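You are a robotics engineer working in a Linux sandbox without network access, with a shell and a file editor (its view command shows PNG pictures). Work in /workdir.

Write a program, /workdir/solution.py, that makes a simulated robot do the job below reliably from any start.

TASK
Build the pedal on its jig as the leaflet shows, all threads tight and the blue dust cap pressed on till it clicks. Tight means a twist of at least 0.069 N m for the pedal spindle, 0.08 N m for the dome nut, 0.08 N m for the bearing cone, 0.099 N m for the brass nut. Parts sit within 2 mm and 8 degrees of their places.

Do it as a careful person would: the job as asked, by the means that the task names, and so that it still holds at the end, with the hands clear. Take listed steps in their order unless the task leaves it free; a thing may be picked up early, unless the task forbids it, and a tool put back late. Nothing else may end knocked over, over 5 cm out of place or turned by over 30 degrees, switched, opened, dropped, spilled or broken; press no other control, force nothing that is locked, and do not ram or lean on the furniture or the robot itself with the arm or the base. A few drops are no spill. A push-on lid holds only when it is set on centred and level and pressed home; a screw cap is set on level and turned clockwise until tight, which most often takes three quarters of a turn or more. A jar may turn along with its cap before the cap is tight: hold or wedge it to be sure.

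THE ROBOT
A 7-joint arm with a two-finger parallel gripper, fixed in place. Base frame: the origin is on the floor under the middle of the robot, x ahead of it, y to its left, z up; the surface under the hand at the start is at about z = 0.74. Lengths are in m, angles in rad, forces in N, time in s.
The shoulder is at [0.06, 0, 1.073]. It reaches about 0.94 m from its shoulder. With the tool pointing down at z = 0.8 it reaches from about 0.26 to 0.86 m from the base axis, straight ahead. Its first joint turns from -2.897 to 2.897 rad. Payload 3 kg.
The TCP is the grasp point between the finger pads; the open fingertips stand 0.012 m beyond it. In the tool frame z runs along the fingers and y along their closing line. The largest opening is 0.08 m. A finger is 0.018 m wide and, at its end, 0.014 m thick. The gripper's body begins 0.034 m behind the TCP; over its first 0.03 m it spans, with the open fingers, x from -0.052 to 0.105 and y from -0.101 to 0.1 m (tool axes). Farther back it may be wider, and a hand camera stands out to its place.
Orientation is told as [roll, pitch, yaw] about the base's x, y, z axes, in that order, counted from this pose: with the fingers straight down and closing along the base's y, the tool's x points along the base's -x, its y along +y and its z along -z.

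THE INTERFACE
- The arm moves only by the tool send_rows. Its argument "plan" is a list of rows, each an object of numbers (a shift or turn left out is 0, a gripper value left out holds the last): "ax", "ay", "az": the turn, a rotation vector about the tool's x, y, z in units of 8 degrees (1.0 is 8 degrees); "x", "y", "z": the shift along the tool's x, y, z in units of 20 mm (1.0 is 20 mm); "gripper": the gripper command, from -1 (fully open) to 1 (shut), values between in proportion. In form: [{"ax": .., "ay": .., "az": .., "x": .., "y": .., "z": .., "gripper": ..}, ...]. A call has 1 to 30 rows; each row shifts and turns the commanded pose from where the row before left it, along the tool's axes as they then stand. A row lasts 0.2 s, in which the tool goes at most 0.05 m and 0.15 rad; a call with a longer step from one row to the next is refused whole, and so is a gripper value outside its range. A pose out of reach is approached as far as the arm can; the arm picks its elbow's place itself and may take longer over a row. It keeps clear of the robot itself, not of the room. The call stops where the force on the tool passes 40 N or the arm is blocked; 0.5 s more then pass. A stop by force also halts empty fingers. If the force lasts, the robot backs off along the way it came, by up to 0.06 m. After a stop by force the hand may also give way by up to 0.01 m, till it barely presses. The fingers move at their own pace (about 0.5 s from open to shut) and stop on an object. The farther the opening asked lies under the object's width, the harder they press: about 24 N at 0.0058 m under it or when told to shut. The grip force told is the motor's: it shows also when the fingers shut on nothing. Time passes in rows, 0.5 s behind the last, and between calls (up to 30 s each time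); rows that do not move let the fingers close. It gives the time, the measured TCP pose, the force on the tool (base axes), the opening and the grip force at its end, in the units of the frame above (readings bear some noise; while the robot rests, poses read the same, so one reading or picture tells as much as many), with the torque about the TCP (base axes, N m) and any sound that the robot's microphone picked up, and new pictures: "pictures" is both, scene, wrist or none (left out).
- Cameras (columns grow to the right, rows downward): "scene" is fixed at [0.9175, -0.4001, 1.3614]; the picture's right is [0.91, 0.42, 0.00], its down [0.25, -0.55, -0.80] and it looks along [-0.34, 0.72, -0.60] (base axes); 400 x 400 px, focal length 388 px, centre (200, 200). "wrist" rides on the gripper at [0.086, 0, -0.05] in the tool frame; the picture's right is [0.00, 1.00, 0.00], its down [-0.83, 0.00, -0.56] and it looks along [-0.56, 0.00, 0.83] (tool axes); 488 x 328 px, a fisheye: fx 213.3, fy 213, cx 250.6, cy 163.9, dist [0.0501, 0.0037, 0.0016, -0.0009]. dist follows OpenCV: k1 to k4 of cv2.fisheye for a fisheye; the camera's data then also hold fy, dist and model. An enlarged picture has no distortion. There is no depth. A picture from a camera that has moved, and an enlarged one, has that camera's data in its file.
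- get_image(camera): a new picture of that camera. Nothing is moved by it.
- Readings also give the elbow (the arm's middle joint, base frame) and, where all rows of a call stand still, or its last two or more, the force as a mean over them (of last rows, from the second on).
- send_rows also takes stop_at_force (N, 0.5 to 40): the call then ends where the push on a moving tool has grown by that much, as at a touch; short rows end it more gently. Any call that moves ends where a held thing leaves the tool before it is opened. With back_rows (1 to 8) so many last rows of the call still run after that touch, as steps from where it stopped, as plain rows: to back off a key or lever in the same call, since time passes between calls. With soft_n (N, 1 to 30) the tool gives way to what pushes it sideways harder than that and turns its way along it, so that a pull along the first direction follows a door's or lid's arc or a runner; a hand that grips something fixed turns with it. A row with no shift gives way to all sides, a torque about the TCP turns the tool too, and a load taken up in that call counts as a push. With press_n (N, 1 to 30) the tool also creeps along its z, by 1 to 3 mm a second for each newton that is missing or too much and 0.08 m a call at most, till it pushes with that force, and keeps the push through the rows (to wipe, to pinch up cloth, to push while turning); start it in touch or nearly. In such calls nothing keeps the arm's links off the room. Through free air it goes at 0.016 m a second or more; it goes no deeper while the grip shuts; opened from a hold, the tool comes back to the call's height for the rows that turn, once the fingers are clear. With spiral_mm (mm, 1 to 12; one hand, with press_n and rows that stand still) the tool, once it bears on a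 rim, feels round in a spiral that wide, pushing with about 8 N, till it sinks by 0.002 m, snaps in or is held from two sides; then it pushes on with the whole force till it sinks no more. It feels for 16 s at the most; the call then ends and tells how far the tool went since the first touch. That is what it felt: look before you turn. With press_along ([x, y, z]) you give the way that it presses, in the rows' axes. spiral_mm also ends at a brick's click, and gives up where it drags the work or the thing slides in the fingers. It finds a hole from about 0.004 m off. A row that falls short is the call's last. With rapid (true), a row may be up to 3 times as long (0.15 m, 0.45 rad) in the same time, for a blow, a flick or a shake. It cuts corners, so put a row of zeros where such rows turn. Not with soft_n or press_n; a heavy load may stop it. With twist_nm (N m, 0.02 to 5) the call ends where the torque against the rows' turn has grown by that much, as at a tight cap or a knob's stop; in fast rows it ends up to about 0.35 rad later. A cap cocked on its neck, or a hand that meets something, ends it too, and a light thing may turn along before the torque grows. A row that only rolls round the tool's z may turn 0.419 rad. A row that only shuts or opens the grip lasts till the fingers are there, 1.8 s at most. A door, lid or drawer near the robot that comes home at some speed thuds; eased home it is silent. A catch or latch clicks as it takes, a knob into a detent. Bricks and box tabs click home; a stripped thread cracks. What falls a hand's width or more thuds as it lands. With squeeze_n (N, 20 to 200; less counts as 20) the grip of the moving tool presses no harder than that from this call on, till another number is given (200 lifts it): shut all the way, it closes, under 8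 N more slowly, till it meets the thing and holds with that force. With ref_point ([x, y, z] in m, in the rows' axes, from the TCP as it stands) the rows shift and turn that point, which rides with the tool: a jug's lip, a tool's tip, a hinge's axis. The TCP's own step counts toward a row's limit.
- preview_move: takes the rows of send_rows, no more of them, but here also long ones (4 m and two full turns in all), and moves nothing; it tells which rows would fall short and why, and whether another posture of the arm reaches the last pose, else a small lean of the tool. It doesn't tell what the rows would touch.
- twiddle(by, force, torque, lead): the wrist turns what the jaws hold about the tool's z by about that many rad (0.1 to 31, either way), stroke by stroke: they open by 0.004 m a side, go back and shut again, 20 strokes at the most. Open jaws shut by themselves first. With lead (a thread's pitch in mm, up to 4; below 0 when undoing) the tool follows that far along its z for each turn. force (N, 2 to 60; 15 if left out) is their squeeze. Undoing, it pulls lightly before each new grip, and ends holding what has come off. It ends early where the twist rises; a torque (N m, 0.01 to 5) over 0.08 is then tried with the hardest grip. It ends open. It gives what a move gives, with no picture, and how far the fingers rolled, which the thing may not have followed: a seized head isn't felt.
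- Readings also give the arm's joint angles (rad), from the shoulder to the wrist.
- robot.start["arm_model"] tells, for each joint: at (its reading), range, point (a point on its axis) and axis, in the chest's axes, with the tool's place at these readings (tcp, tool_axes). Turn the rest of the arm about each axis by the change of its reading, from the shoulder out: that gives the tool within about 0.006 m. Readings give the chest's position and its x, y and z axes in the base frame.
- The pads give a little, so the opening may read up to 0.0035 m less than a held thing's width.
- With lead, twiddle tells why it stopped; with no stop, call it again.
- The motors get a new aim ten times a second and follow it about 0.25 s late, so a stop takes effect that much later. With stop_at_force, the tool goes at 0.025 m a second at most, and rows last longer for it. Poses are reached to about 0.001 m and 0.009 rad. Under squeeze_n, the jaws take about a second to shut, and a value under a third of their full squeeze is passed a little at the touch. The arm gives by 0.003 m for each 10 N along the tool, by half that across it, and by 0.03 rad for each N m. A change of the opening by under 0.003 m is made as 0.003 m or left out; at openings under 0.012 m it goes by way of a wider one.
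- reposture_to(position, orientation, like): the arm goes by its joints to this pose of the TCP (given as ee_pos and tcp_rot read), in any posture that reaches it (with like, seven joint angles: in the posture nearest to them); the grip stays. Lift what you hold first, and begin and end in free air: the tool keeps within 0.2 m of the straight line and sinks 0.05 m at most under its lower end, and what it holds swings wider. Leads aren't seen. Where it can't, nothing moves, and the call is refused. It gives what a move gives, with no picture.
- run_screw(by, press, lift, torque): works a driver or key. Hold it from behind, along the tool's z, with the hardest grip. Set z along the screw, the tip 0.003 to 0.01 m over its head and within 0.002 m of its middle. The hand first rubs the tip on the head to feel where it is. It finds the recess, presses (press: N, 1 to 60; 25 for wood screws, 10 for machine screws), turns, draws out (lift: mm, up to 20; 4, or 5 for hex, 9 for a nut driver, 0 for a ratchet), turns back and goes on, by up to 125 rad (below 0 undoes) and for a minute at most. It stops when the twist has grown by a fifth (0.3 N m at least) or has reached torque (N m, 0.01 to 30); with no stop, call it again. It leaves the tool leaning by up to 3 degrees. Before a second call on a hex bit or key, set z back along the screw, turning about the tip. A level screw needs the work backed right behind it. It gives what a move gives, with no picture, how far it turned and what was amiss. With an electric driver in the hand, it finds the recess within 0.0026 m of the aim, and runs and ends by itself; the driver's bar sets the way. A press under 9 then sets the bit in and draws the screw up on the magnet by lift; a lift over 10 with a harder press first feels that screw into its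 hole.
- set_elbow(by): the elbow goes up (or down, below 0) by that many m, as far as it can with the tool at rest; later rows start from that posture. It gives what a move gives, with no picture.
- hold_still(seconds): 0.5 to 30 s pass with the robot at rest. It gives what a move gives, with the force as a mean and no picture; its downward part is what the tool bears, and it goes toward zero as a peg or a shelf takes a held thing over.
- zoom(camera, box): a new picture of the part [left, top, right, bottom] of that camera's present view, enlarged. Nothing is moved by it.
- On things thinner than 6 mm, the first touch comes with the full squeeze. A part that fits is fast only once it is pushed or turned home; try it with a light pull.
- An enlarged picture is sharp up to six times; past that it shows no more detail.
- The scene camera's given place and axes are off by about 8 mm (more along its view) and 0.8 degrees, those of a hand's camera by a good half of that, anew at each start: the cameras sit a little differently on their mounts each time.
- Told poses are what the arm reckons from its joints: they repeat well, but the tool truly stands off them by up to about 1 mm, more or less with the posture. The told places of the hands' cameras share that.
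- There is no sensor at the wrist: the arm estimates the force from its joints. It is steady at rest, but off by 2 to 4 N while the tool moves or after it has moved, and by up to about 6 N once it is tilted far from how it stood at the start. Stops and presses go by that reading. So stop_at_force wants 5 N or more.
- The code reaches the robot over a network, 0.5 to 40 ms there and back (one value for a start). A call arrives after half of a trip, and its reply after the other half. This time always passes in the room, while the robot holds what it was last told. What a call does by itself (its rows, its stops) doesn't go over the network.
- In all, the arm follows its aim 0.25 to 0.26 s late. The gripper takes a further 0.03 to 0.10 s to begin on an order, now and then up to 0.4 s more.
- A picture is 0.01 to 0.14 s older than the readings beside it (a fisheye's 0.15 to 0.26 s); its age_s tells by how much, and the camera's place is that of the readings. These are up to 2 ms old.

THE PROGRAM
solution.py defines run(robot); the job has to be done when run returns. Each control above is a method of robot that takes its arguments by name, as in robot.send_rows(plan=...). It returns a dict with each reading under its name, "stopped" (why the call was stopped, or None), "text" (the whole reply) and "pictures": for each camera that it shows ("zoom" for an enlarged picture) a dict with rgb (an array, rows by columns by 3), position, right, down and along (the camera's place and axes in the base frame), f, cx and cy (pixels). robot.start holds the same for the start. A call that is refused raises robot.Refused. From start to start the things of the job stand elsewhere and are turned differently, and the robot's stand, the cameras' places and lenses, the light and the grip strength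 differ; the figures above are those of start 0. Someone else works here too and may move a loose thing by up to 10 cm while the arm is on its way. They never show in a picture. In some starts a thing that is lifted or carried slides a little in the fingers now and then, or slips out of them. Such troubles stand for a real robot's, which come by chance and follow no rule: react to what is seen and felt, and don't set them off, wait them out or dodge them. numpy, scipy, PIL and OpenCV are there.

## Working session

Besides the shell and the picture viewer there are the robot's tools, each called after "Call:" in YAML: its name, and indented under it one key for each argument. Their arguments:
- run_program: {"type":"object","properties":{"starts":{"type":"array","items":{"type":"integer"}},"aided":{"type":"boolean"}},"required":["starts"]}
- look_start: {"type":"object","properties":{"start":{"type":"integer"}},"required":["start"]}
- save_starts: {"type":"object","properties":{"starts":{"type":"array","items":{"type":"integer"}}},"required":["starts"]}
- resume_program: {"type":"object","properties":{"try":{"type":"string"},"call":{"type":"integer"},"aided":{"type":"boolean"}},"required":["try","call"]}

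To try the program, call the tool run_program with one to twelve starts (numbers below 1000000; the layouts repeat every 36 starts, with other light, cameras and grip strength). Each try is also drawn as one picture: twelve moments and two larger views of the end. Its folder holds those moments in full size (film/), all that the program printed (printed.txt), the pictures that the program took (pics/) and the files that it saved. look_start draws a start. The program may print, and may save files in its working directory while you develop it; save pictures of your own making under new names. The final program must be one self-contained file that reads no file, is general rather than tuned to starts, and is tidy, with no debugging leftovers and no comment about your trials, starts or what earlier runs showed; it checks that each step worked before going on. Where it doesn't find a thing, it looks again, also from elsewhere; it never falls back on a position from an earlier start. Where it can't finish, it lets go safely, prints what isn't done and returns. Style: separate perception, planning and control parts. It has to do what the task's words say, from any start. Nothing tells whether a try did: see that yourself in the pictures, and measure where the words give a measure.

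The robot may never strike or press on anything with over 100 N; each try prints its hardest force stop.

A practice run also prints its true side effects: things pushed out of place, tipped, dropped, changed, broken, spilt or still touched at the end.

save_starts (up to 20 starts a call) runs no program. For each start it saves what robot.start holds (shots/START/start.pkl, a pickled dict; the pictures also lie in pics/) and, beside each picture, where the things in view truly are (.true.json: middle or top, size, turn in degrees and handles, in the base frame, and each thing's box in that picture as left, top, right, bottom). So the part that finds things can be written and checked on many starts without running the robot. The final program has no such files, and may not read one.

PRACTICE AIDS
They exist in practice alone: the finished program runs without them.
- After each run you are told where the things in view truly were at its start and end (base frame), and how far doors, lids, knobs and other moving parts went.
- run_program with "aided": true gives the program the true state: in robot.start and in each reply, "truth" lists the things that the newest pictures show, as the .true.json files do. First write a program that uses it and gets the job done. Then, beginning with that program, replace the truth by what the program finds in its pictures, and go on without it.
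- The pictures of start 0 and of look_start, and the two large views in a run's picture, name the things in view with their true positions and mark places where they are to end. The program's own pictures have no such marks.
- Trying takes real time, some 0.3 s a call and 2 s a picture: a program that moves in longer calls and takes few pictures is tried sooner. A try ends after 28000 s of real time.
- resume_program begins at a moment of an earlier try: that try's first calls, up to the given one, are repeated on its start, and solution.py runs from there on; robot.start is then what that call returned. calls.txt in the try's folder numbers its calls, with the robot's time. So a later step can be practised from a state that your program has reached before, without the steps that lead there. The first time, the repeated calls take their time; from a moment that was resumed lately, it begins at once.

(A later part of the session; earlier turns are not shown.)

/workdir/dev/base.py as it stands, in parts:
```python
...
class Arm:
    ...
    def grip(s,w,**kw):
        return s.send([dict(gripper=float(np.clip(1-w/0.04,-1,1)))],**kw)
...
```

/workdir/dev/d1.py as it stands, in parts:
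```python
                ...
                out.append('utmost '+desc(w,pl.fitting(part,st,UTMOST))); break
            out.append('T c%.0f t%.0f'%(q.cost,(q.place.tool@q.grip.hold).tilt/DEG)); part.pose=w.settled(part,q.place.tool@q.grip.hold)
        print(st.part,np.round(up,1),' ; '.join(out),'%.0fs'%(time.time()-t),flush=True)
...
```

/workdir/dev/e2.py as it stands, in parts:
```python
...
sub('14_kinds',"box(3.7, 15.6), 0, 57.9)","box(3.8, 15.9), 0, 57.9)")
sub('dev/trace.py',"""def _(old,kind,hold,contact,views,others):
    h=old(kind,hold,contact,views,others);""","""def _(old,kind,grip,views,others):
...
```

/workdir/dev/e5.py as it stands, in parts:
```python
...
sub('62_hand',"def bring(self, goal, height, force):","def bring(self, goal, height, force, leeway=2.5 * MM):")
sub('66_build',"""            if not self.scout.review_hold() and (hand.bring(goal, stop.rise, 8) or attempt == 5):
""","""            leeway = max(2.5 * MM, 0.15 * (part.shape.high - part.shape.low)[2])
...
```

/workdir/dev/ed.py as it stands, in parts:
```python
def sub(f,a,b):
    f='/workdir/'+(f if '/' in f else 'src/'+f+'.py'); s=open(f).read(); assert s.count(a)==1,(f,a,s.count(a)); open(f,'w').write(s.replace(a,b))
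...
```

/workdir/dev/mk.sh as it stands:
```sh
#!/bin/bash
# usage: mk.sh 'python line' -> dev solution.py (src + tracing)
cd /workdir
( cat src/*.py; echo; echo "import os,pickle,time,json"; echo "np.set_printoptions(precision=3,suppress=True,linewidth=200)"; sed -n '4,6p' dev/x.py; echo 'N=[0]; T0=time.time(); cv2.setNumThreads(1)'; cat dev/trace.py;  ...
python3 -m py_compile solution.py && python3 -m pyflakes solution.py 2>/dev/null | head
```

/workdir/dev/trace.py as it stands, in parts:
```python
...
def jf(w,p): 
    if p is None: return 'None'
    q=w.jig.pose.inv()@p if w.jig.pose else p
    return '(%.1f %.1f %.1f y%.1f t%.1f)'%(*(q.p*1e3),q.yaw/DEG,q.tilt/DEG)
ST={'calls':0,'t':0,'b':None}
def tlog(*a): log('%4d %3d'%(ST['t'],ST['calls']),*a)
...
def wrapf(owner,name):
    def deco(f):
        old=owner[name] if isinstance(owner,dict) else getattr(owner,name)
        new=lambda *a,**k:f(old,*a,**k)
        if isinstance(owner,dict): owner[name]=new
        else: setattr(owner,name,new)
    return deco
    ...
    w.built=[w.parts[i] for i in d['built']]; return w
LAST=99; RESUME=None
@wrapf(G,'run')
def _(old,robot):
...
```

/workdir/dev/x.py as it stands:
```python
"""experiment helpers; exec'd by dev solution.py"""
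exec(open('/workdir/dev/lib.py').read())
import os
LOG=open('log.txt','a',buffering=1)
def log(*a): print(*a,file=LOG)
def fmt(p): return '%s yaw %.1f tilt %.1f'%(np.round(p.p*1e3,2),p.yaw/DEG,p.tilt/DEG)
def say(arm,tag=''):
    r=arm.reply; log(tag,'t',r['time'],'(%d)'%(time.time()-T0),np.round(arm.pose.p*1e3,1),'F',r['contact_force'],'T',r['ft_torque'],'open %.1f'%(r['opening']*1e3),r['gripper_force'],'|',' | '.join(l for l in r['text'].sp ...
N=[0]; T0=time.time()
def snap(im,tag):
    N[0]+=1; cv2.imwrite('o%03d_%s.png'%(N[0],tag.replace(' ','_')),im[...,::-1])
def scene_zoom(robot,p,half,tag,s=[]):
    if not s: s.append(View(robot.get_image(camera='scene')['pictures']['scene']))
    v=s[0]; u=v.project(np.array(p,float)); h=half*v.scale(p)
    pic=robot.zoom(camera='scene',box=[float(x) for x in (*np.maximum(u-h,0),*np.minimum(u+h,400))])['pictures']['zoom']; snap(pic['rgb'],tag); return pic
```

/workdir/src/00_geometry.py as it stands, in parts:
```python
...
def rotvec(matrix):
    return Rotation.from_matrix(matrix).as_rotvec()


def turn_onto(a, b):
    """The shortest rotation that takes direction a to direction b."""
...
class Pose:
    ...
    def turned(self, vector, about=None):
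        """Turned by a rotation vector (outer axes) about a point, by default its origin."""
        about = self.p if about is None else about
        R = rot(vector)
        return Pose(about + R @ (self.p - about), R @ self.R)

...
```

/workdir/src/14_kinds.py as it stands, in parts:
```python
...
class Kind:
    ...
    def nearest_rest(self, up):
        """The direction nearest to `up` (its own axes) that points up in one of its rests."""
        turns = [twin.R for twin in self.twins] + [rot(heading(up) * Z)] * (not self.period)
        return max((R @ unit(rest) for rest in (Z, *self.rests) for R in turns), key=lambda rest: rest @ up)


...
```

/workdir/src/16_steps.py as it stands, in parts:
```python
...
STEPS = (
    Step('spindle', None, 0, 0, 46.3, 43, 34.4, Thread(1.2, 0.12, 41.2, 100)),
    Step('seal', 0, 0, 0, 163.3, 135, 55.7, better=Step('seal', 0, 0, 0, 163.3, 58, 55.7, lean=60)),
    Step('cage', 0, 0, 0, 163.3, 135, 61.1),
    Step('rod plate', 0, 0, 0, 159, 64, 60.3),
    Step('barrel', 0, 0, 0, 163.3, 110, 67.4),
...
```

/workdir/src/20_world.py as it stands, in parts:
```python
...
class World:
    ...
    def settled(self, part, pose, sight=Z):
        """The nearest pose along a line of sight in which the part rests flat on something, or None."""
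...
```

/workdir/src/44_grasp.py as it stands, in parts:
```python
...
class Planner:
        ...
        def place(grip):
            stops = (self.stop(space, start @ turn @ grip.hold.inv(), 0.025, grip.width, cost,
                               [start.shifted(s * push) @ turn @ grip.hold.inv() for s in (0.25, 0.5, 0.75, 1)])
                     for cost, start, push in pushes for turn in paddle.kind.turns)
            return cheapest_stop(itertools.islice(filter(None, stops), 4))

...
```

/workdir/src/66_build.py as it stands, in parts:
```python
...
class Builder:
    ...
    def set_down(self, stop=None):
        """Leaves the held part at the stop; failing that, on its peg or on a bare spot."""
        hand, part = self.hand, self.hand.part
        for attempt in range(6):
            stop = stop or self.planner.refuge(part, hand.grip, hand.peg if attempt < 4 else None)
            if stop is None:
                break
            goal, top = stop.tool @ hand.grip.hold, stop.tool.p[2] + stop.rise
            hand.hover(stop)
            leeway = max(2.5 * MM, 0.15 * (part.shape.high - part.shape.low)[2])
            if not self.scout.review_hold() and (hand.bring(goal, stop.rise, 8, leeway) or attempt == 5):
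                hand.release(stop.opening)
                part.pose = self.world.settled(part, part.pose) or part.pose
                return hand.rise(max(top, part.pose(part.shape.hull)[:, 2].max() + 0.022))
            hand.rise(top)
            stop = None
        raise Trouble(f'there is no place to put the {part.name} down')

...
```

```bash
cd /workdir/dev; python3 - <<'E'
from ed import *
s=open('/workdir/src/20_world.py').read()
s+='''
    def toppled(self, part):
        """The pose of a part that has been let go, once it has tipped over its lowest corner to the nearest rest."""
        pose, corners = part.pose, part.pose(part.shape.hull)
        turn = rotvec(turn_onto(pose.R @ part.kind.nearest_rest(pose.R[2]), Z))
        return self.settled(part, pose.turned(turn, corners[corners[:, 2].argmin()])) or pose
'''
open('/workdir/src/20_world.py','w').write(s)
sub('66_build','''                part.pose = self.world.settled(part, part.pose) or part.pose
                return hand''','''                part.pose = self.world.toppled(part)
                return hand''')
sub('dev/d1.py','part.pose=w.settled(part,q.place.tool@q.grip.hold)','part.pose=q.place.tool@q.grip.hold; part.pose=w.toppled(part)')
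sub('dev/trace.py','LAST=99; RESUME=None\n','''LAST=99; RESUME=None; DROPS={}
@wrapf(Hand,'travel')
def _(old,s,*a):
    todo=DROPS.get(int(os.getcwd().split('start')[-1]),[]); k=len(s.world.built)
    ST['drop']=bool(s.part and k in todo and s.part.name==STEPS[k].part)
    if ST['drop']: todo.remove(k)
    return old(s,*a)
@wrapf(Arm,'run')
def _(old,s,poses,openings=(),**k):
    if not (ST.get('drop') and len(poses)>3): return old(s,poses,openings,**k)
    ST['drop']=False; n=min(int(np.random.default_rng(ST['calls']).integers(4,16)),len(poses)-1)
    old(s,(poses+poses[-1:]*3)[:n+3],[(n,min(s.opening+.012,.08))]); s.grip(0); tlog('INDUCED DROP',jf(ST['b'].world,s.pose))
    return 'the held thing left the tool'
''')
E
OMP_NUM_THREADS=1 timeout 560 python3 d1.py 039_start234  cup_plate | cut -c1-200;  OMP_NUM_THREADS=1 timeout 560 python3 d1.py 039_start216  cup_plate | cut -c1-200; cat ../src/00_geometry.py | sed -n 1,111p
```

```text
cup plate [0. 0. 1.] fit c5.4 (g3.0 p2.0 s0.4) w34 pad[ 0.  10.5] pick f94 l0 o42 > f-180 l0 z137.0 t0 o44 0s
cup plate [-0. -0. -1.] T c36 t180 ; T c28 t70 ; fit c5.5 (g3.0 p2.1 s0.4) w34 pad[ 0.  10.5] pick f157 l0 o42 > f-180 l0 z137.0 t0 o44 3s
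cup plate [-0. -0. -1.] T c36 t180 ; T c28 t70 ; fit c5.5 (g3.0 p2.1 s0.4) w34 pad[ 0.  10.5] pick f157 l0 o42 > f-180 l0 z137.0 t0 o44 2s
cup plate [0. 0. 1.] fit c5.5 (g3.0 p2.1 s0.4) w34 pad[ 0.  10.5] pick f49 l0 o42 > f-180 l0 z137.0 t0 o44 0s
cup plate [-0. -0. -1.] T c28 t70 ; fit c5.5 (g3.0 p2.1 s0.4) w34 pad[ 0.  10.5] pick f155 l0 o42 > f-180 l0 z137.0 t0 o44 2s
cup plate [-0. -0. -1.] T c36 t180 ; T c26 t70 ; fit c5.5 (g3.0 p2.1 s0.4) w34 pad[ 0.  10.5] pick f155 l0 o42 > f-180 l0 z137.0 t0 o44 2s
"""Builds the block pedal on its jig.

The file has four parts: models (shapes of the parts, the fixtures and the hand), perception
(model-based vision with the wrist camera), planning (kinematics, clearance, grasps) and
control (motions and the steps of the leaflet).
"""
import contextlib
import copy
import functools
import itertools
import math
import operator
from dataclasses import dataclass

import cv2
import numpy as np
from scipy.spatial import ConvexHull, cKDTree
from scipy.spatial.transform import Rotation

MM = 0.001
DEG = math.pi / 180
X, Y, Z = np.eye(3)
rating = operator.itemgetter(0)     # sorts tuples that begin with a score or a cost


def unit(v):
    v = np.asarray(v, float)
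    return v / np.maximum(np.linalg.norm(v, axis=-1, keepdims=True), 1e-12)


def wrap(angle, period=2 * math.pi):
    return (angle + period / 2) % period - period / 2


def rot(vector):
    """Rotation matrix of a rotation vector."""
    return cv2.Rodrigues(np.asarray(vector, float))[0]


def rotvec(matrix):
    return Rotation.from_matrix(matrix).as_rotvec()


def turn_onto(a, b):
    """The shortest rotation that takes direction a to direction b."""
    a, b = unit(a), unit(b)
    axis = np.cross(a, b)
    if np.linalg.norm(axis) < 1e-9:
        axis = np.cross(a, X if abs(a[0]) < 0.9 else Y)
    return rot(unit(axis) * math.atan2(np.linalg.norm(np.cross(a, b)), a @ b))


def heading(v):
    return math.atan2(v[1], v[0])


def along(angle):
    return np.array([math.cos(angle), math.sin(angle), 0.0])


class Pose:
    """A rigid transform; `a @ b` chains two and `a(points)` maps points."""

    def __init__(self, p=(0, 0, 0), R=None):
        self.p = np.array(p, float)
        self.R = np.eye(3) if R is None else np.array(R, float)

    def __matmul__(self, other):
        return Pose(self.R @ other.p + self.p, self.R @ other.R)

    def __call__(self, points):
        return np.asarray(points) @ self.R.T + self.p

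    def inv(self):
        return Pose(-self.R.T @ self.p, self.R.T)

    def shifted(self, by):
        return Pose(self.p + by, self.R)

    def turned(self, vector, about=None):
        """Turned by a rotation vector (outer axes) about a point, by default its origin."""
        about = self.p if about is None else about
        R = rot(vector)
        return Pose(about + R @ (self.p - about), R @ self.R)

    def toward(self, other, share):
        return Pose(self.p + share * (other.p - self.p), self.R @ rot(share * rotvec(self.R.T @ other.R)))

    def gap(self, other):
        """Distance and angle to another pose."""
        return np.linalg.norm(self.p - other.p), np.linalg.norm(rotvec(self.R.T @ other.R))

    @property
    def yaw(self):
        return heading(self.R[:, 0])

    @property
    def tilt(self):
        return math.acos(np.clip(self.R[2, 2], -1, 1))


def upright(p, yaw=0.0):
    return Pose(p, rot(yaw * Z))


def between(start, end, step, turn):
    """Poses on the straight way to `end`, at most `step` and `turn` apart."""
    distance, angle = start.gap(end)
    n = max(1, math.ceil(max(distance / step, angle / turn) - 1e-9))
    return [start.toward(end, (i + 1) / n) for i in range(n)]
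```

```bash
cd /workdir; dev/mk.sh 'DROPS={259:[9,14],252:[0,9,15],253:[0,7,14],254:[0,8,13],255:[1,7,9],262:[4,8,14],264:[0,4,9,13],267:[1,7,13,15],268:[3,9,14],269:[0,2,8,15],270:[4,7,9,14],271:[8,9,13]}'; tail -3 solution.py | cut -c1-100
```

```text
        import traceback; log(traceback.format_exc()); print('CRASH')
    import resource; tlog('END real %d cpu %d rss %d'%(time.time()-T0,time.process_time(),resource.g
DROPS={259:[9,14],252:[0,9,15],253:[0,7,14],254:[0,8,13],255:[1,7,9],262:[4,8,14],264:[0,4,9,13],267
```

Call:
run_program:
  starts: [259,252,253,254,255,262,264,267,268,269,270,271]

```text
start 259: the program ran to its end; ended at 2431 s after 1296 calls; force stops 0; side effects: none; picture: runs/040_start259/film.png
truly, at the start (base frame, m): red seal ring middle [0.809, 0.336, 0.766], turned 180.0 degrees; ball cage middle [0.749, 0.336, 0.764], turned 180.0 degrees; ball cage middle [0.689, 0.337, 0.764], turned 180.0 degrees; rod plate middle [0.87, 0.178, 0.784], turned -55.0 degrees; pedal barrel middle [0.709, 0.161, 0.785], turned 180.0 degrees; rubber block middle [0.493, 0.371, 0.775], turned -127.0 degrees; amber reflector middle [0.416, 0.245, 0.779], turned -179.0 degrees; rubber block middle [0.382, -0.015, 0.775], turned -64.0 degrees; amber reflector middle [0.358, 0.244, 0.779], turned -179.0 degrees; cup plate middle [0.749, 0.284, 0.767], turned 180.0 degrees; cone washer middle [0.357, 0.304, 0.763], turned -179.0 degrees; pedal spindle middle [0.794, 0.16, 0.816], turned 180.0 degrees; dome nut middle [0.276, 0.224, 0.756], turned -61.0 degrees; bearing cone middle [0.415, 0.305, 0.766], turned -179.0 degrees; brass nut middle [0.299, 0.303, 0.763], turned -179.0 degrees; blue dust cap middle [0.554, 0.399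, 0.754], turned -106.0 degrees
truly, at the end (base frame, m): rod plate middle [0.54, 0.245, 0.843], turned -1.0 degrees; pedal barrel middle [0.54, 0.245, 0.842], turned 114.0 degrees; rubber block middle [0.506, 0.246, 0.842], turned 175.0 degrees; amber reflector middle [0.497, 0.247, 0.846], turned 175.0 degrees; rubber block middle [0.573, 0.244, 0.842], turned 2.0 degrees; amber reflector middle [0.583, 0.245, 0.846], turned -178.0 degrees; cup plate middle [0.54, 0.244, 0.88], turned -2.0 degrees; dome nut middle [0.51, 0.246, 0.886], turned -134.0 degrees; dome nut middle [0.57, 0.244, 0.886], turned 98.0 degrees; blue dust cap middle [0.54, 0.244, 0.894], turned 14.0 degrees; rubber parts board middle [0.357, 0.264, 0.753], turned -179.0 degrees; pedal leaflet middle [0.65, 0.003, 0.873], turned -179.0 degrees; steel parts board middle [0.749, 0.242, 0.754], turned 180.0 degrees
The pedal is built.

start 252: the program ran to its end; ended at 1158 s after 777 calls; force stops 0; side effects: none; picture: runs/040_start252/film.png
truly, at the start (base frame, m): red seal ring middle [0.394, 0.386, 0.766], turned -51.0 degrees; ball cage middle [0.432, 0.339, 0.764], turned -51.0 degrees; ball cage middle [0.47, 0.292, 0.764], turned -51.0 degrees; rod plate middle [0.611, 0.206, 0.783], turned 101.0 degrees; pedal barrel middle [0.594, 0.418, 0.785], turned -51.0 degrees; rubber block middle [0.733, 0.054, 0.785], turned -12.0 degrees; amber reflector middle [0.759, 0.177, 0.779], turned -45.0 degrees; rubber block middle [0.68, 0.284, 0.785], turned 104.0 degrees; amber reflector middle [0.8, 0.136, 0.779], turned -45.0 degrees; cup plate middle [0.473, 0.372, 0.767], turned -51.0 degrees; cone washer middle [0.758, 0.093, 0.763], turned -45.0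 degrees; pedal spindle middle [0.541, 0.484, 0.816], turned -51.0 degrees; dome nut middle [0.684, 0.366, 0.746], turned 118.0 degrees; dome nut middle [0.869, 0.043, 0.746], turned 23.0 degrees; bearing cone middle [0.717, 0.134, 0.766], turned -45.0 degrees; brass nut middle [0.799, 0.052, 0.763], turned -45.0 degrees
truly, at the end (base frame, m): ball cage middle [0.47, 0.292, 0.764], turned -51.0 degrees; rod plate middle [0.647, 0.279, 0.843], turned 135.0 degrees; pedal barrel middle [0.647, 0.279, 0.842], turned 8.0 degrees; rubber block middle [0.623, 0.303, 0.842], turned 135.0 degrees; amber reflector middle [0.678, 0.249, 0.846], turned -45.0 degrees; rubber block middle [0.671, 0.256, 0.842], turned -45.0 degrees; amber reflector middle [0.616, 0.311, 0.846], turned -44.0 degrees; cup plate middle [0.501, 0.388, 0.753], turned -60.0 degrees; cone washer middle [0.758, 0.093, 0.763], turned -45.0 degrees; pedal spindle middle [0.647, 0.279, 0.839], turned 65.0 degrees; dome nut middle [0.684, 0.366, 0.746], turned 118.0 degrees; dome nut middle [0.869, 0.043, 0.746], turned 23.0 degrees; bearing cone middle [0.717, 0.134, 0.766], turned -45.0 degrees; brass nut middle [0.799, 0.052, 0.763], turned -45.0 degrees; blue dust cap middle [0.737, 0.265, 0.754], turned 114.0 degrees; steel parts board middle [0.505, 0.398, 0.754], turned -51.0 degrees
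Stopped: there is no way to take the cup plate.
Not done: cup plate, dome nut, dome nut, cage, cone, washer, brass nut, cap.

start 253: the program ran to its end; ended at 1298 s after 833 calls; force stops 0; side effects: none; picture: runs/040_start253/film.png
truly, at the start (base frame, m): red seal ring middle [0.406, 0.461, 0.766], turned -42.0 degrees; ball cage middle [0.45, 0.421, 0.764], turned -42.0 degrees; ball cage middle [0.495, 0.38, 0.764], turned -42.0 degrees; rod plate middle [0.366, 0.552, 0.783], turned -155.0 degrees; pedal barrel middle [0.598, 0.524, 0.785], turned -42.0 degrees; rubber block middle [0.52, 0.22, 0.775], turned -30.0 degrees; amber reflector middle [0.741, 0.274, 0.779], turned -45.0 degrees; rubber block middle [0.542, 0.31, 0.754], turned 45.0 degrees; amber reflector middle [0.782, 0.233, 0.779], turned -45.0 degrees; cup plate middle [0.485, 0.459, 0.767], turned -42.0 degrees; cone washer middle [0.739, 0.191, 0.763], turned -45.0 degrees; pedal spindle middle [0.535, 0.581, 0.816], turned -42.0 degrees; dome nut middle [0.808, 0.252, 0.756], turned -102.0 degrees; dome nut middle [0.534, 0.264, 0.746], turned -10.0 degrees; bearing cone middle [0.698, 0.232, 0.766], turned -45.0 degrees; brass nut middle [0.78, 0.149, 0.763], turned -45.0 degrees
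truly, at the end (base frame, m): ball cage middle [0.495, 0.38, 0.764], turned -42.0 degrees; rod plate middle [0.647, 0.35, 0.843], turned 136.0 degrees; pedal barrel middle [0.646, 0.35, 0.842], turned -1.0 degrees; rubber block middle [0.671, 0.327, 0.842], turned -44.0 degrees; amber reflector middle [0.678, 0.317, 0.752], turned -37.0 degrees; rubber block middle [0.622, 0.374, 0.842], turned 136.0 degrees; amber reflector middle [0.782, 0.233, 0.779], turned -45.0 degrees; cup plate middle [0.485, 0.459, 0.767], turned -42.0 degrees; cone washer middle [0.739, 0.191, 0.763], turned -45.0 degrees; pedal spindle middle [0.647, 0.35, 0.839], turned -62.0 degrees; dome nut middle [0.808, 0.252, 0.756], turned -102.0 degrees; dome nut middle [0.532, 0.26, 0.746], turned -7.0 degrees; bearing cone middle [0.698, 0.232, 0.766], turned -45.0 degrees; brass nut middle [0.78, 0.149, 0.763], turned -45.0 degrees; blue dust cap middle [0.662, 0.085, 0.754], turned -29.0 degrees; rubber parts board middle [0.768, 0.219, 0.753], turned -45.0 degrees
Stopped: there is no way to take the reflector.
Not done: reflector, reflector, cup plate, dome nut, dome nut, cage, cone, washer, brass nut, cap.

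start 254: the program ran to its end; ended at 3006 s after 1286 calls; force stops 0; side effects: none; picture: runs/040_start254/film.png
truly, at the start (base frame, m): red seal ring middle [0.385, 0.413, 0.766], turned -41.0 degrees; ball cage middle [0.43, 0.373, 0.764], turned -41.0 degrees; ball cage middle [0.474, 0.333, 0.764], turned -41.0 degrees; rod plate middle [0.441, 0.602, 0.783], turned 26.0 degrees; pedal barrel middle [0.576, 0.478, 0.785], turned -41.0 degrees; rubber block middle [0.706, 0.407, 0.775], turned -168.0 degrees; amber reflector middle [0.747, 0.224, 0.779], turned -42.0 degrees; rubber block middle [0.568, 0.177, 0.775], turned -71.0 degrees; amber reflector middle [0.79, 0.185, 0.779], turned -42.0 degrees; cup plate middle [0.464, 0.412, 0.767], turned -41.0 degrees; cone washer middle [0.749, 0.14, 0.763], turned -42.0 degrees; pedal spindle middle [0.512, 0.535, 0.816], turned -41.0 degrees; bearing cone middle [0.707, 0.179, 0.766], turned -42.0 degrees; brass nut middle [0.792, 0.101, 0.763], turned -42.0 degrees; blue dust cap middle [0.774, 0.056, 0.764], turned -68.0 degrees
truly, at the end (base frame, m): ball cage middle [0.647, 0.35, 0.882], turned -37.0 degrees; rod plate middle [0.647, 0.35, 0.843], turned -47.0 degrees; pedal barrel middle [0.647, 0.35, 0.842], turned 0.0 degrees; rubber block middle [0.624, 0.374, 0.842], turned 134.0 degrees; amber reflector middle [0.677, 0.318, 0.846], turned -47.0 degrees; rubber block middle [0.67, 0.326, 0.842], turned -47.0 degrees; cup plate middle [0.648, 0.35, 0.88], turned -48.0 degrees; cone washer middle [0.749, 0.14, 0.763], turned -42.0 degrees; pedal spindle middle [0.647, 0.35, 0.838], turned -164.0 degrees; dome nut middle [0.668, 0.328, 0.886], turned -174.0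 degrees; dome nut middle [0.627, 0.372, 0.886], turned 171.0 degrees; bearing cone middle [0.723, 0.199, 0.756], turned -42.0 degrees; brass nut middle [0.792, 0.101, 0.763], turned -42.0 degrees; blue dust cap middle [0.774, 0.056, 0.764], turned -68.0 degrees; steel parts board middle [0.492, 0.444, 0.754], turned -41.0 degrees; pedal leaflet middle [0.756, 0.612, 0.873], turned -37.0 degrees
Stopped: the cone does not get tight.
Not done: cone, washer, brass nut, cap.

start 255: the program ran to its end; ended at 1760 s after 933 calls; force stops 0; side effects: none; picture: runs/040_start255/film.png
truly, at the start (base frame, m): red seal ring middle [0.378, 0.577, 0.766], turned -53.0 degrees; ball cage middle [0.415, 0.529, 0.764], turned -53.0 degrees; ball cage middle [0.451, 0.481, 0.764], turned -53.0 degrees; rod plate middle [0.344, 0.672, 0.783], turned 28.0 degrees; pedal barrel middle [0.579, 0.604, 0.785], turned -53.0 degrees; rubber block middle [0.636, 0.351, 0.785], turned -121.0 degrees; amber reflector middle [0.738, 0.422, 0.779], turned -45.0 degrees; rubber block middle [0.724, 0.169, 0.775], turned -150.0 degrees; amber reflector middle [0.779, 0.381, 0.779], turned -45.0 degrees; cup plate middle [0.456, 0.56, 0.767], turned -53.0 degrees; cone washer middle [0.737, 0.338, 0.763], turned -45.0 degrees; pedal spindle middle [0.527, 0.671, 0.816], turned -53.0 degrees; bearing cone middle [0.695, 0.379, 0.766], turned -45.0 degrees; brass nut middle [0.778, 0.297, 0.763], turned -45.0 degrees; blue dust cap middle [0.719, 0.559, 0.754], turned 53.0 degrees
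truly, at the end (base frame, m): rod plate middle [0.647, 0.492, 0.843], turned -46.0 degrees; pedal barrel middle [0.647, 0.492, 0.842], turned -9.0 degrees; rubber block middle [0.624, 0.516, 0.842], turned 134.0 degrees; amber reflector middle [0.676, 0.46, 0.846], turned -49.0 degrees; rubber block middle [0.67, 0.468, 0.842], turned -49.0 degrees; cup plate middle [0.647, 0.492, 0.88], turned 133.0 degrees; dome nut middle [0.626, 0.513, 0.886], turned -16.0 degrees; dome nut middle [0.668, 0.47, 0.886], turned 8.0 degrees; blue dust cap middle [0.647, 0.492, 0.894], turned -28.0 degrees; rubber parts board middle [0.765, 0.367, 0.753], turned -45.0 degrees; steel parts board middle [0.489, 0.586, 0.754], turned -53.0 degrees; pedal leaflet middle [0.859, 0.684, 0.873], turned -31.0 degrees
The pedal is built.

start 262: the program ran to its end; ended at 1946 s after 1148 calls; force stops 0; side effects: none; picture: runs/040_start262/film.png
truly, at the start (base frame, m): red seal ring middle [0.313, 0.447, 0.766], turned -38.0 degrees; ball cage middle [0.36, 0.41, 0.764], turned -38.0 degrees; ball cage middle [0.407, 0.373, 0.764], turned -38.0 degrees; rod plate middle [0.476, 0.406, 0.755], turned 89.0 degrees; pedal barrel middle [0.501, 0.523, 0.785], turned -38.0 degrees; rubber block middle [0.653, 0.093, 0.775], turned -14.0 degrees; amber reflector middle [0.705, 0.292, 0.779], turned -45.0 degrees; rubber block middle [0.824, 0.335, 0.775], turned 140.0 degrees; amber reflector middle [0.746, 0.251, 0.779], turned -45.0 degrees; cup plate middle [0.392, 0.451, 0.767], turned -38.0 degrees; pedal spindle middle [0.434, 0.576, 0.816], turned -38.0 degrees; dome nut middle [0.61, 0.292, 0.746], turned -9.0 degrees; bearing cone middle [0.663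, 0.25, 0.766], turned -45.0 degrees; blue dust cap middle [0.88, 0.315, 0.754], turned 38.0 degrees; rubber parts board middle [0.732, 0.237, 0.753], turned -45.0 degrees; steel parts board middle [0.419, 0.484, 0.754], turned -38.0 degrees
truly, at the end (base frame, m): ball cage middle [0.612, 0.385, 0.882], turned -25.0 degrees; rod plate middle [0.612, 0.386, 0.843], turned -47.0 degrees; pedal barrel middle [0.612, 0.386, 0.842], turned 13.0 degrees; rubber block middle [0.589, 0.41, 0.842], turned 132.0 degrees; amber reflector middle [0.641, 0.353, 0.846], turned -47.0 degrees; rubber block middle [0.634, 0.361, 0.842], turned -47.0 degrees; amber reflector middle [0.582, 0.418, 0.846], turned 132.0 degrees; cup plate middle [0.612, 0.386, 0.88], turned -47.0 degrees; cone washer middle [0.671, 0.27, 0.751], turned 4.0 degrees; pedal spindle middle [0.612, 0.385, 0.838], turned 42.0 degrees; dome nut middle [0.591, 0.408, 0.886], turned -140.0 degrees; dome nut middle [0.632, 0.364, 0.886], turned -176.0 degrees; bearing cone middle [0.612, 0.385, 0.889], turned 96.0 degrees; brass nut middle [0.745, 0.168, 0.763], turned -45.0 degrees; blue dust cap middle [0.527, 0.216, 0.754], turned 167.0 degrees; rubber parts board middle [0.732, 0.237, 0.753], turned -45.0 degrees
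Stopped: there is no way to take the washer.
Not done: washer, brass nut, cap.

start 264: the program ran to its end; ended at 2485 s after 1623 calls; force stops 1, the hardest at 40 N; side effects: none; picture: runs/040_start264/film.png
truly, at the start (base frame, m): red seal ring middle [0.39, 0.271, 0.766], turned -40.0 degrees; ball cage middle [0.436, 0.232, 0.764], turned -40.0 degrees; ball cage middle [0.482, 0.193, 0.764], turned -40.0 degrees; rod plate middle [0.539, 0.505, 0.783], turned 131.0 degrees; pedal barrel middle [0.58, 0.341, 0.785], turned -40.0 degrees; rubber block middle [0.644, 0.115, 0.775], turned -133.0 degrees; amber reflector middle [0.74, 0.115, 0.779], turned -45.0 degrees; rubber block middle [0.725, 0.274, 0.775], turned -45.0 degrees; amber reflector middle [0.781, 0.074, 0.779], turned -45.0 degrees; cup plate middle [0.47, 0.272, 0.767], turned -40.0 degrees; pedal spindle middle [0.516, 0.396, 0.816], turned -40.0 degrees; bearing cone middle [0.698, 0.073, 0.766], turned -45.0 degrees; blue dust cap middle [0.757, 0.235, 0.754], turned -22.0 degrees
truly, at the end (base frame, m): ball cage middle [0.482, 0.194, 0.764], turned -40.0 degrees; rod plate middle [0.646, 0.209, 0.843], turned 136.0 degrees; pedal barrel middle [0.647, 0.209, 0.842], turned 72.0 degrees; rubber block middle [0.622, 0.232, 0.842], turned 137.0 degrees; amber reflector middle [0.677, 0.178, 0.846], turned -46.0 degrees; rubber block middle [0.671, 0.185, 0.842], turned -46.0 degrees; amber reflector middle [0.615, 0.239, 0.846], turned -44.0 degrees; cup plate middle [0.576, 0.082, 0.743], turned 69.0 degrees; cone washer middle [0.739, 0.032, 0.763], turned -45.0 degrees; pedal spindle middle [0.647, 0.209, 0.838], turned 114.0 degrees; dome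 nut middle [0.548, 0.167, 0.746], turned 79.0 degrees; dome nut middle [0.533, 0.123, 0.746], turned -75.0 degrees; bearing cone middle [0.698, 0.073, 0.766], turned -45.0 degrees; brass nut middle [0.78, -0.009, 0.763], turned -45.0 degrees; blue dust cap middle [0.757, 0.235, 0.754], turned -22.0 degrees; rubber parts board middle [0.767, 0.06, 0.753], turned -45.0 degrees
Stopped: there is no way to take the cup plate.
Not done: cup plate, dome nut, dome nut, cage, cone, washer, brass nut, cap.

start 267: the program ran to its end; ended at 1104 s after 659 calls; force stops 0; side effects: none; picture: runs/040_start267/film.png
truly, at the start (base frame, m): red seal ring middle [0.4, 0.448, 0.766], turned -44.0 degrees; ball cage middle [0.443, 0.407, 0.764], turned -44.0 degrees; ball cage middle [0.487, 0.365, 0.764], turned -44.0 degrees; rod plate middle [0.398, 0.573, 0.783], turned -148.0 degrees; pedal barrel middle [0.594, 0.506, 0.785], turned -44.0 degrees; rubber block middle [0.581, 0.335, 0.775], turned -154.0 degrees; amber reflector middle [0.725, 0.264, 0.779], turned -49.0 degrees; rubber block middle [0.628, 0.302, 0.775], turned 97.0 degrees; amber reflector middle [0.763, 0.22, 0.779], turned -49.0 degrees; cup plate middle [0.479, 0.444, 0.767], turned -44.0 degrees; cone washer middle [0.717, 0.181, 0.763], turned -49.0 degrees; pedal spindle middle [0.532, 0.565, 0.816], turned -44.0 degrees; dome nut middle [0.823, 0.082, 0.746], turned 30.0 degrees; bearing cone middle [0.68, 0.225, 0.766], turned -49.0 degrees; brass nut middle [0.755, 0.137, 0.763], turned -49.0 degrees; blue dust cap middle [0.783, 0.419, 0.754], turned 63.0 degrees
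truly, at the end (base frame, m): ball cage middle [0.487, 0.365, 0.764], turned -44.0 degrees; rod plate middle [0.682, 0.385, 0.843], turned 135.0 degrees; pedal barrel middle [0.683, 0.385, 0.842], turned -5.0 degrees; rubber block middle [0.705, 0.361, 0.842], turned -45.0 degrees; amber reflector middle [0.719, 0.343, 0.752], turned -54.0 degrees; rubber block middle [0.659, 0.409, 0.842], turned 135.0 degrees; amber reflector middle [0.763, 0.22, 0.779], turned -49.0 degrees; cup plate middle [0.479, 0.444, 0.767], turned -44.0 degrees; cone washer middle [0.717, 0.181, 0.763], turned -49.0 degrees; pedal spindle middle [0.682, 0.385, 0.839], turned 69.0 degrees; dome nut middle [0.823, 0.082, 0.746], turned 30.0 degrees; bearing cone middle [0.68, 0.225, 0.766], turned -49.0 degrees; brass nut middle [0.755, 0.137, 0.763], turned -49.0 degrees; blue dust cap middle [0.554, 0.257, 0.754], turned 30.0 degrees; rubber parts board middle [0.748, 0.207, 0.753], turned -49.0 degrees; pedal leaflet middle [0.902, 0.548, 0.873], turned -41.0 degrees
Stopped: there is no way to take the reflector.
Not done: reflector, reflector, cup plate, dome nut, dome nut, cage, cone, washer, brass nut, cap.

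start 268: the program ran to its end; ended at 1211 s after 818 calls; force stops 0; side effects: none; picture: runs/040_start268/film.png
truly, at the start (base frame, m): red seal ring middle [0.388, 0.313, 0.766], turned -26.0 degrees; ball cage middle [0.442, 0.287, 0.764], turned -26.0 degrees; ball cage middle [0.496, 0.26, 0.764], turned -26.0 degrees; rod plate middle [0.568, 0.196, 0.783], turned -52.0 degrees; pedal barrel middle [0.555, 0.427, 0.785], turned -26.0 degrees; rubber block middle [0.86, -0.018, 0.775], turned 96.0 degrees; amber reflector middle [0.778, 0.175, 0.779], turned -49.0 degrees; rubber block middle [0.704, -0.028, 0.775], turned -131.0 degrees; amber reflector middle [0.816, 0.131, 0.779], turned -49.0 degrees; cup plate middle [0.465, 0.333, 0.767], turned -26.0 degrees; cone washer middle [0.771, 0.092, 0.763], turned -49.0 degrees; pedal spindle middle [0.479, 0.464, 0.816], turned -26.0 degrees; dome nut middle [0.642, 0.066, 0.745], turned -19.0 degrees; bearing cone middle [0.733, 0.135, 0.766], turned -49.0 degrees; brass nut middle [0.809, 0.048, 0.763], turned -49.0 degrees; blue dust cap middle [0.535, 0.143, 0.754], turned 20.0 degrees
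truly, at the end (base frame, m): red seal ring middle [0.682, 0.244, 0.798], turned -26.0 degrees; ball cage middle [0.496, 0.26, 0.764], turned -26.0 degrees; rod plate middle [0.682, 0.244, 0.843], turned 136.0 degrees; pedal barrel middle [0.682, 0.244, 0.842], turned 20.0 degrees; rubber block middle [0.658, 0.267, 0.842], turned 136.0 degrees; amber reflector middle [0.714, 0.214, 0.846], turned -45.0 degrees; rubber block middle [0.707, 0.221, 0.842], turned -45.0 degrees; amber reflector middle [0.651, 0.275, 0.846], turned -44.0 degrees; cup plate middle [0.477, 0.303, 0.753], turned -14.0 degrees; cone washer middle [0.771, 0.092, 0.763], turned -49.0 degrees; pedal spindle middle [0.682, 0.244, 0.838], turned 89.0 degrees; dome nut middle [0.61, 0.056, 0.746], turned 6.0 degrees; dome nut middle [0.669, 0.371, 0.746], turned 151.0 degrees; bearing cone middle [0.733, 0.135, 0.766], turned -49.0 degrees; brass nut middle [0.809, 0.048, 0.763], turned -49.0 degrees; blue dust cap middle [0.535, 0.143, 0.754], turned 20.0 degrees
Stopped: there is no way to take the cup plate.
Not done: cup plate, dome nut, dome nut, cage, cone, washer, brass nut, cap.

start 269: the program ran to its end; ended at 843 s after 474 calls; force stops 0; side effects: none; picture: runs/040_start269/film.png
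truly, at the start (base frame, m): red seal ring middle [0.272, 0.425, 0.766], turned -49.0 degrees; ball cage middle [0.312, 0.38, 0.764], turned -49.0 degrees; ball cage middle [0.352, 0.335, 0.764], turned -49.0 degrees; rod plate middle [0.535, 0.25, 0.783], turned 57.0 degrees; pedal barrel middle [0.471, 0.467, 0.785], turned -49.0 degrees; rubber block middle [0.468, 0.342, 0.775], turned -144.0 degrees; amber reflector middle [0.67, 0.257, 0.779], turned -45.0 degrees; rubber block middle [0.622, 0.046, 0.775], turned -105.0 degrees; amber reflector middle [0.711, 0.216, 0.779], turned -45.0 degrees; cup plate middle [0.351, 0.415, 0.767], turned -49.0 degrees; cone washer middle [0.668, 0.173, 0.763], turned -45.0 degrees; pedal spindle middle [0.414, 0.53, 0.816], turned -49.0 degrees; dome nut middle [0.817, 0.24, 0.756], turned -150.0 degrees; bearing cone middle [0.627, 0.214, 0.766], turned -45.0 degrees; brass nut middle [0.709, 0.132, 0.763], turned -45.0 degrees; blue dust cap middle [0.659, 0.378, 0.754], turned -74.0 degrees
truly, at the end (base frame, m): red seal ring middle [0.272, 0.425, 0.766], turned -49.0 degrees; ball cage middle [0.312, 0.38, 0.764], turned -49.0 degrees; ball cage middle [0.352, 0.335, 0.764], turned -49.0 degrees; rod plate middle [0.535, 0.25, 0.783], turned 57.0 degrees; pedal barrel middle [0.47, 0.467, 0.785], turned -49.0 degrees; rubber block middle [0.468, 0.342, 0.775], turned -144.0 degrees; amber reflector middle [0.67, 0.257, 0.779], turned -45.0 degrees; rubber block middle [0.622, 0.046, 0.775], turned -105.0 degrees; amber reflector middle [0.711, 0.216, 0.779], turned -45.0 degrees; cup plate middle [0.351, 0.415, 0.767], turned -49.0 degrees; cone washer middle [0.668, 0.173, 0.763], turned -45.0 degrees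; pedal spindle middle [0.544, 0.372, 0.755], turned -159.0 degrees; dome nut middle [0.817, 0.24, 0.756], turned -150.0 degrees; dome nut middle [0.337, 0.591, 0.746], turned -145.0 degrees; bearing cone middle [0.627, 0.214, 0.766], turned -45.0 degrees; brass nut middle [0.709, 0.132, 0.763], turned -45.0 degrees
Stopped: there is no way to take the spindle.
Not done: spindle, seal, cage, rod plate, barrel, block, block, reflector, reflector, cup plate, dome nut, dome nut, cage, cone, washer, brass nut, cap.

start 270: the program ran to its end; ended at 997 s after 650 calls; force stops 2, the hardest at 40 N; side effects: none; picture: runs/040_start270/film.png
truly, at the start (base frame, m): red seal ring middle [0.5, 0.079, 0.766], turned -101.0 degrees; ball cage middle [0.488, 0.02, 0.764], turned -101.0 degrees; ball cage middle [0.477, -0.039, 0.764], turned -101.0 degrees; rod plate middle [0.727, -0.2, 0.783], turned -110.0 degrees; pedal barrel middle [0.654, -0.053, 0.785], turned -101.0 degrees; rubber block middle [0.502, -0.166, 0.775], turned 145.0 degrees; amber reflector middle [0.681, -0.332, 0.779], turned -94.0 degrees; rubber block middle [0.495, -0.475, 0.775], turned 102.0 degrees; amber reflector middle [0.677, -0.39, 0.779], turned -94.0 degrees; cup plate middle [0.54, 0.01, 0.767], turned -101.0 degrees; pedal spindle middle [0.67, 0.031, 0.816], turned -101.0 degrees; bearing cone middle [0.621, -0.328, 0.766], turned -94.0 degrees; blue dust cap middle [0.465, -0.352, 0.754], turned 31.0 degrees; rubber parts board middle [0.657, -0.388, 0.753], turned -94.0 degrees
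truly, at the end (base frame, m): red seal ring middle [0.655, -0.209, 0.798], turned -131.0 degrees; ball cage middle [0.477, -0.039, 0.764], turned -101.0 degrees; rod plate middle [0.657, -0.206, 0.844], turned -96.0 degrees; pedal barrel middle [0.655, -0.209, 0.844], turned -78.0 degrees; rubber block middle [0.502, -0.166, 0.775], turned 145.0 degrees; amber reflector middle [0.681, -0.332, 0.779], turned -94.0 degrees; rubber block middle [0.495, -0.475, 0.775], turned 102.0 degrees; amber reflector middle [0.677, -0.39, 0.779], turned -94.0 degrees; cup plate middle [0.54, 0.01, 0.767], turned -101.0 degrees; cone washer middle [0.617, -0.386, 0.763], turned -94.0 degrees; pedal spindle middle [0.655, -0.21, 0.838], turned -1.0 degrees; dome nut middle [0.756, -0.03, 0.746], turned 58.0 degrees; dome nut middle [0.673, -0.357, 0.756], turned -82.0 degrees; bearing cone middle [0.621, -0.328, 0.766], turned -94.0 degrees; brass nut middle [0.613, -0.444, 0.763], turned -94.0 degrees; blue dust cap middle [0.465, -0.352, 0.754], turned 31.0 degrees
Stopped: the barrel is not in its seat.
Not done: barrel, block, block, reflector, reflector, cup plate, dome nut, dome nut, cage, cone, washer, brass nut, cap.

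start 271: the program ran to its end; ended at 2481 s after 1039 calls; force stops 0; side effects: none; picture: runs/040_start271/film.png
truly, at the start (base frame, m): red seal ring middle [0.311, 0.481, 0.766], turned -45.0 degrees; ball cage middle [0.354, 0.439, 0.764], turned -45.0 degrees; ball cage middle [0.396, 0.396, 0.764], turned -45.0 degrees; rod plate middle [0.507, 0.325, 0.785], turned -143.0 degrees; pedal barrel middle [0.507, 0.535, 0.785], turned -45.0 degrees; rubber block middle [0.574, 0.252, 0.775], turned -36.0 degrees; amber reflector middle [0.672, 0.242, 0.779], turned -45.0 degrees; rubber block middle [0.623, 0.485, 0.775], turned -142.0 degrees; amber reflector middle [0.713, 0.201, 0.779], turned -45.0 degrees; cup plate middle [0.391, 0.476, 0.767], turned -45.0 degrees; pedal spindle middle [0.447, 0.595, 0.816], turned -45.0 degrees; dome nut middle [0.606, 0.063, 0.746], turned 91.0 degrees; bearing cone middle [0.629, 0.199, 0.766], turned -45.0 degrees; brass nut middle [0.712, 0.118, 0.763], turned -45.0 degrees; blue dust cap middle [0.48, 0.207, 0.754], turned -84.0 degrees; rubber parts board middle [0.699, 0.187, 0.753], turned -45.0 degrees
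truly, at the end (base frame, m): ball cage middle [0.577, 0.351, 0.882], turned -39.0 degrees; rod plate middle [0.577, 0.35, 0.843], turned -47.0 degrees; pedal barrel middle [0.576, 0.35, 0.842], turned -7.0 degrees; rubber block middle [0.554, 0.374, 0.842], turned 133.0 degrees; rubber block middle [0.599, 0.326, 0.842], turned -46.0 degrees; amber reflector middle [0.547, 0.381, 0.846], turned -47.0 degrees; cup plate middle [0.577, 0.35, 0.88], turned -48.0 degrees; cone washer middle [0.671, 0.158, 0.763], turned -45.0 degrees; pedal spindle middle [0.576, 0.35, 0.839], turned 60.0 degrees; dome nut middle [0.556, 0.372, 0.886], turned -11.0 degrees; dome nut middle [0.597, 0.328, 0.886], turned -57.0 degrees; bearing cone middle [0.611, 0.252, 0.746], turned 5.0 degrees; brass nut middle [0.712, 0.118, 0.763], turned -45.0 degrees; blue dust cap middle [0.48, 0.207, 0.754], turned -84.0 degrees; rubber parts board middle [0.699, 0.187, 0.753], turned -45.0 degrees; pedal leaflet middle [0.806, 0.525, 0.873], turned -46.0 degrees
Stopped: the cone does not get tight.
Not done: cone, washer, brass nut, cap.
```

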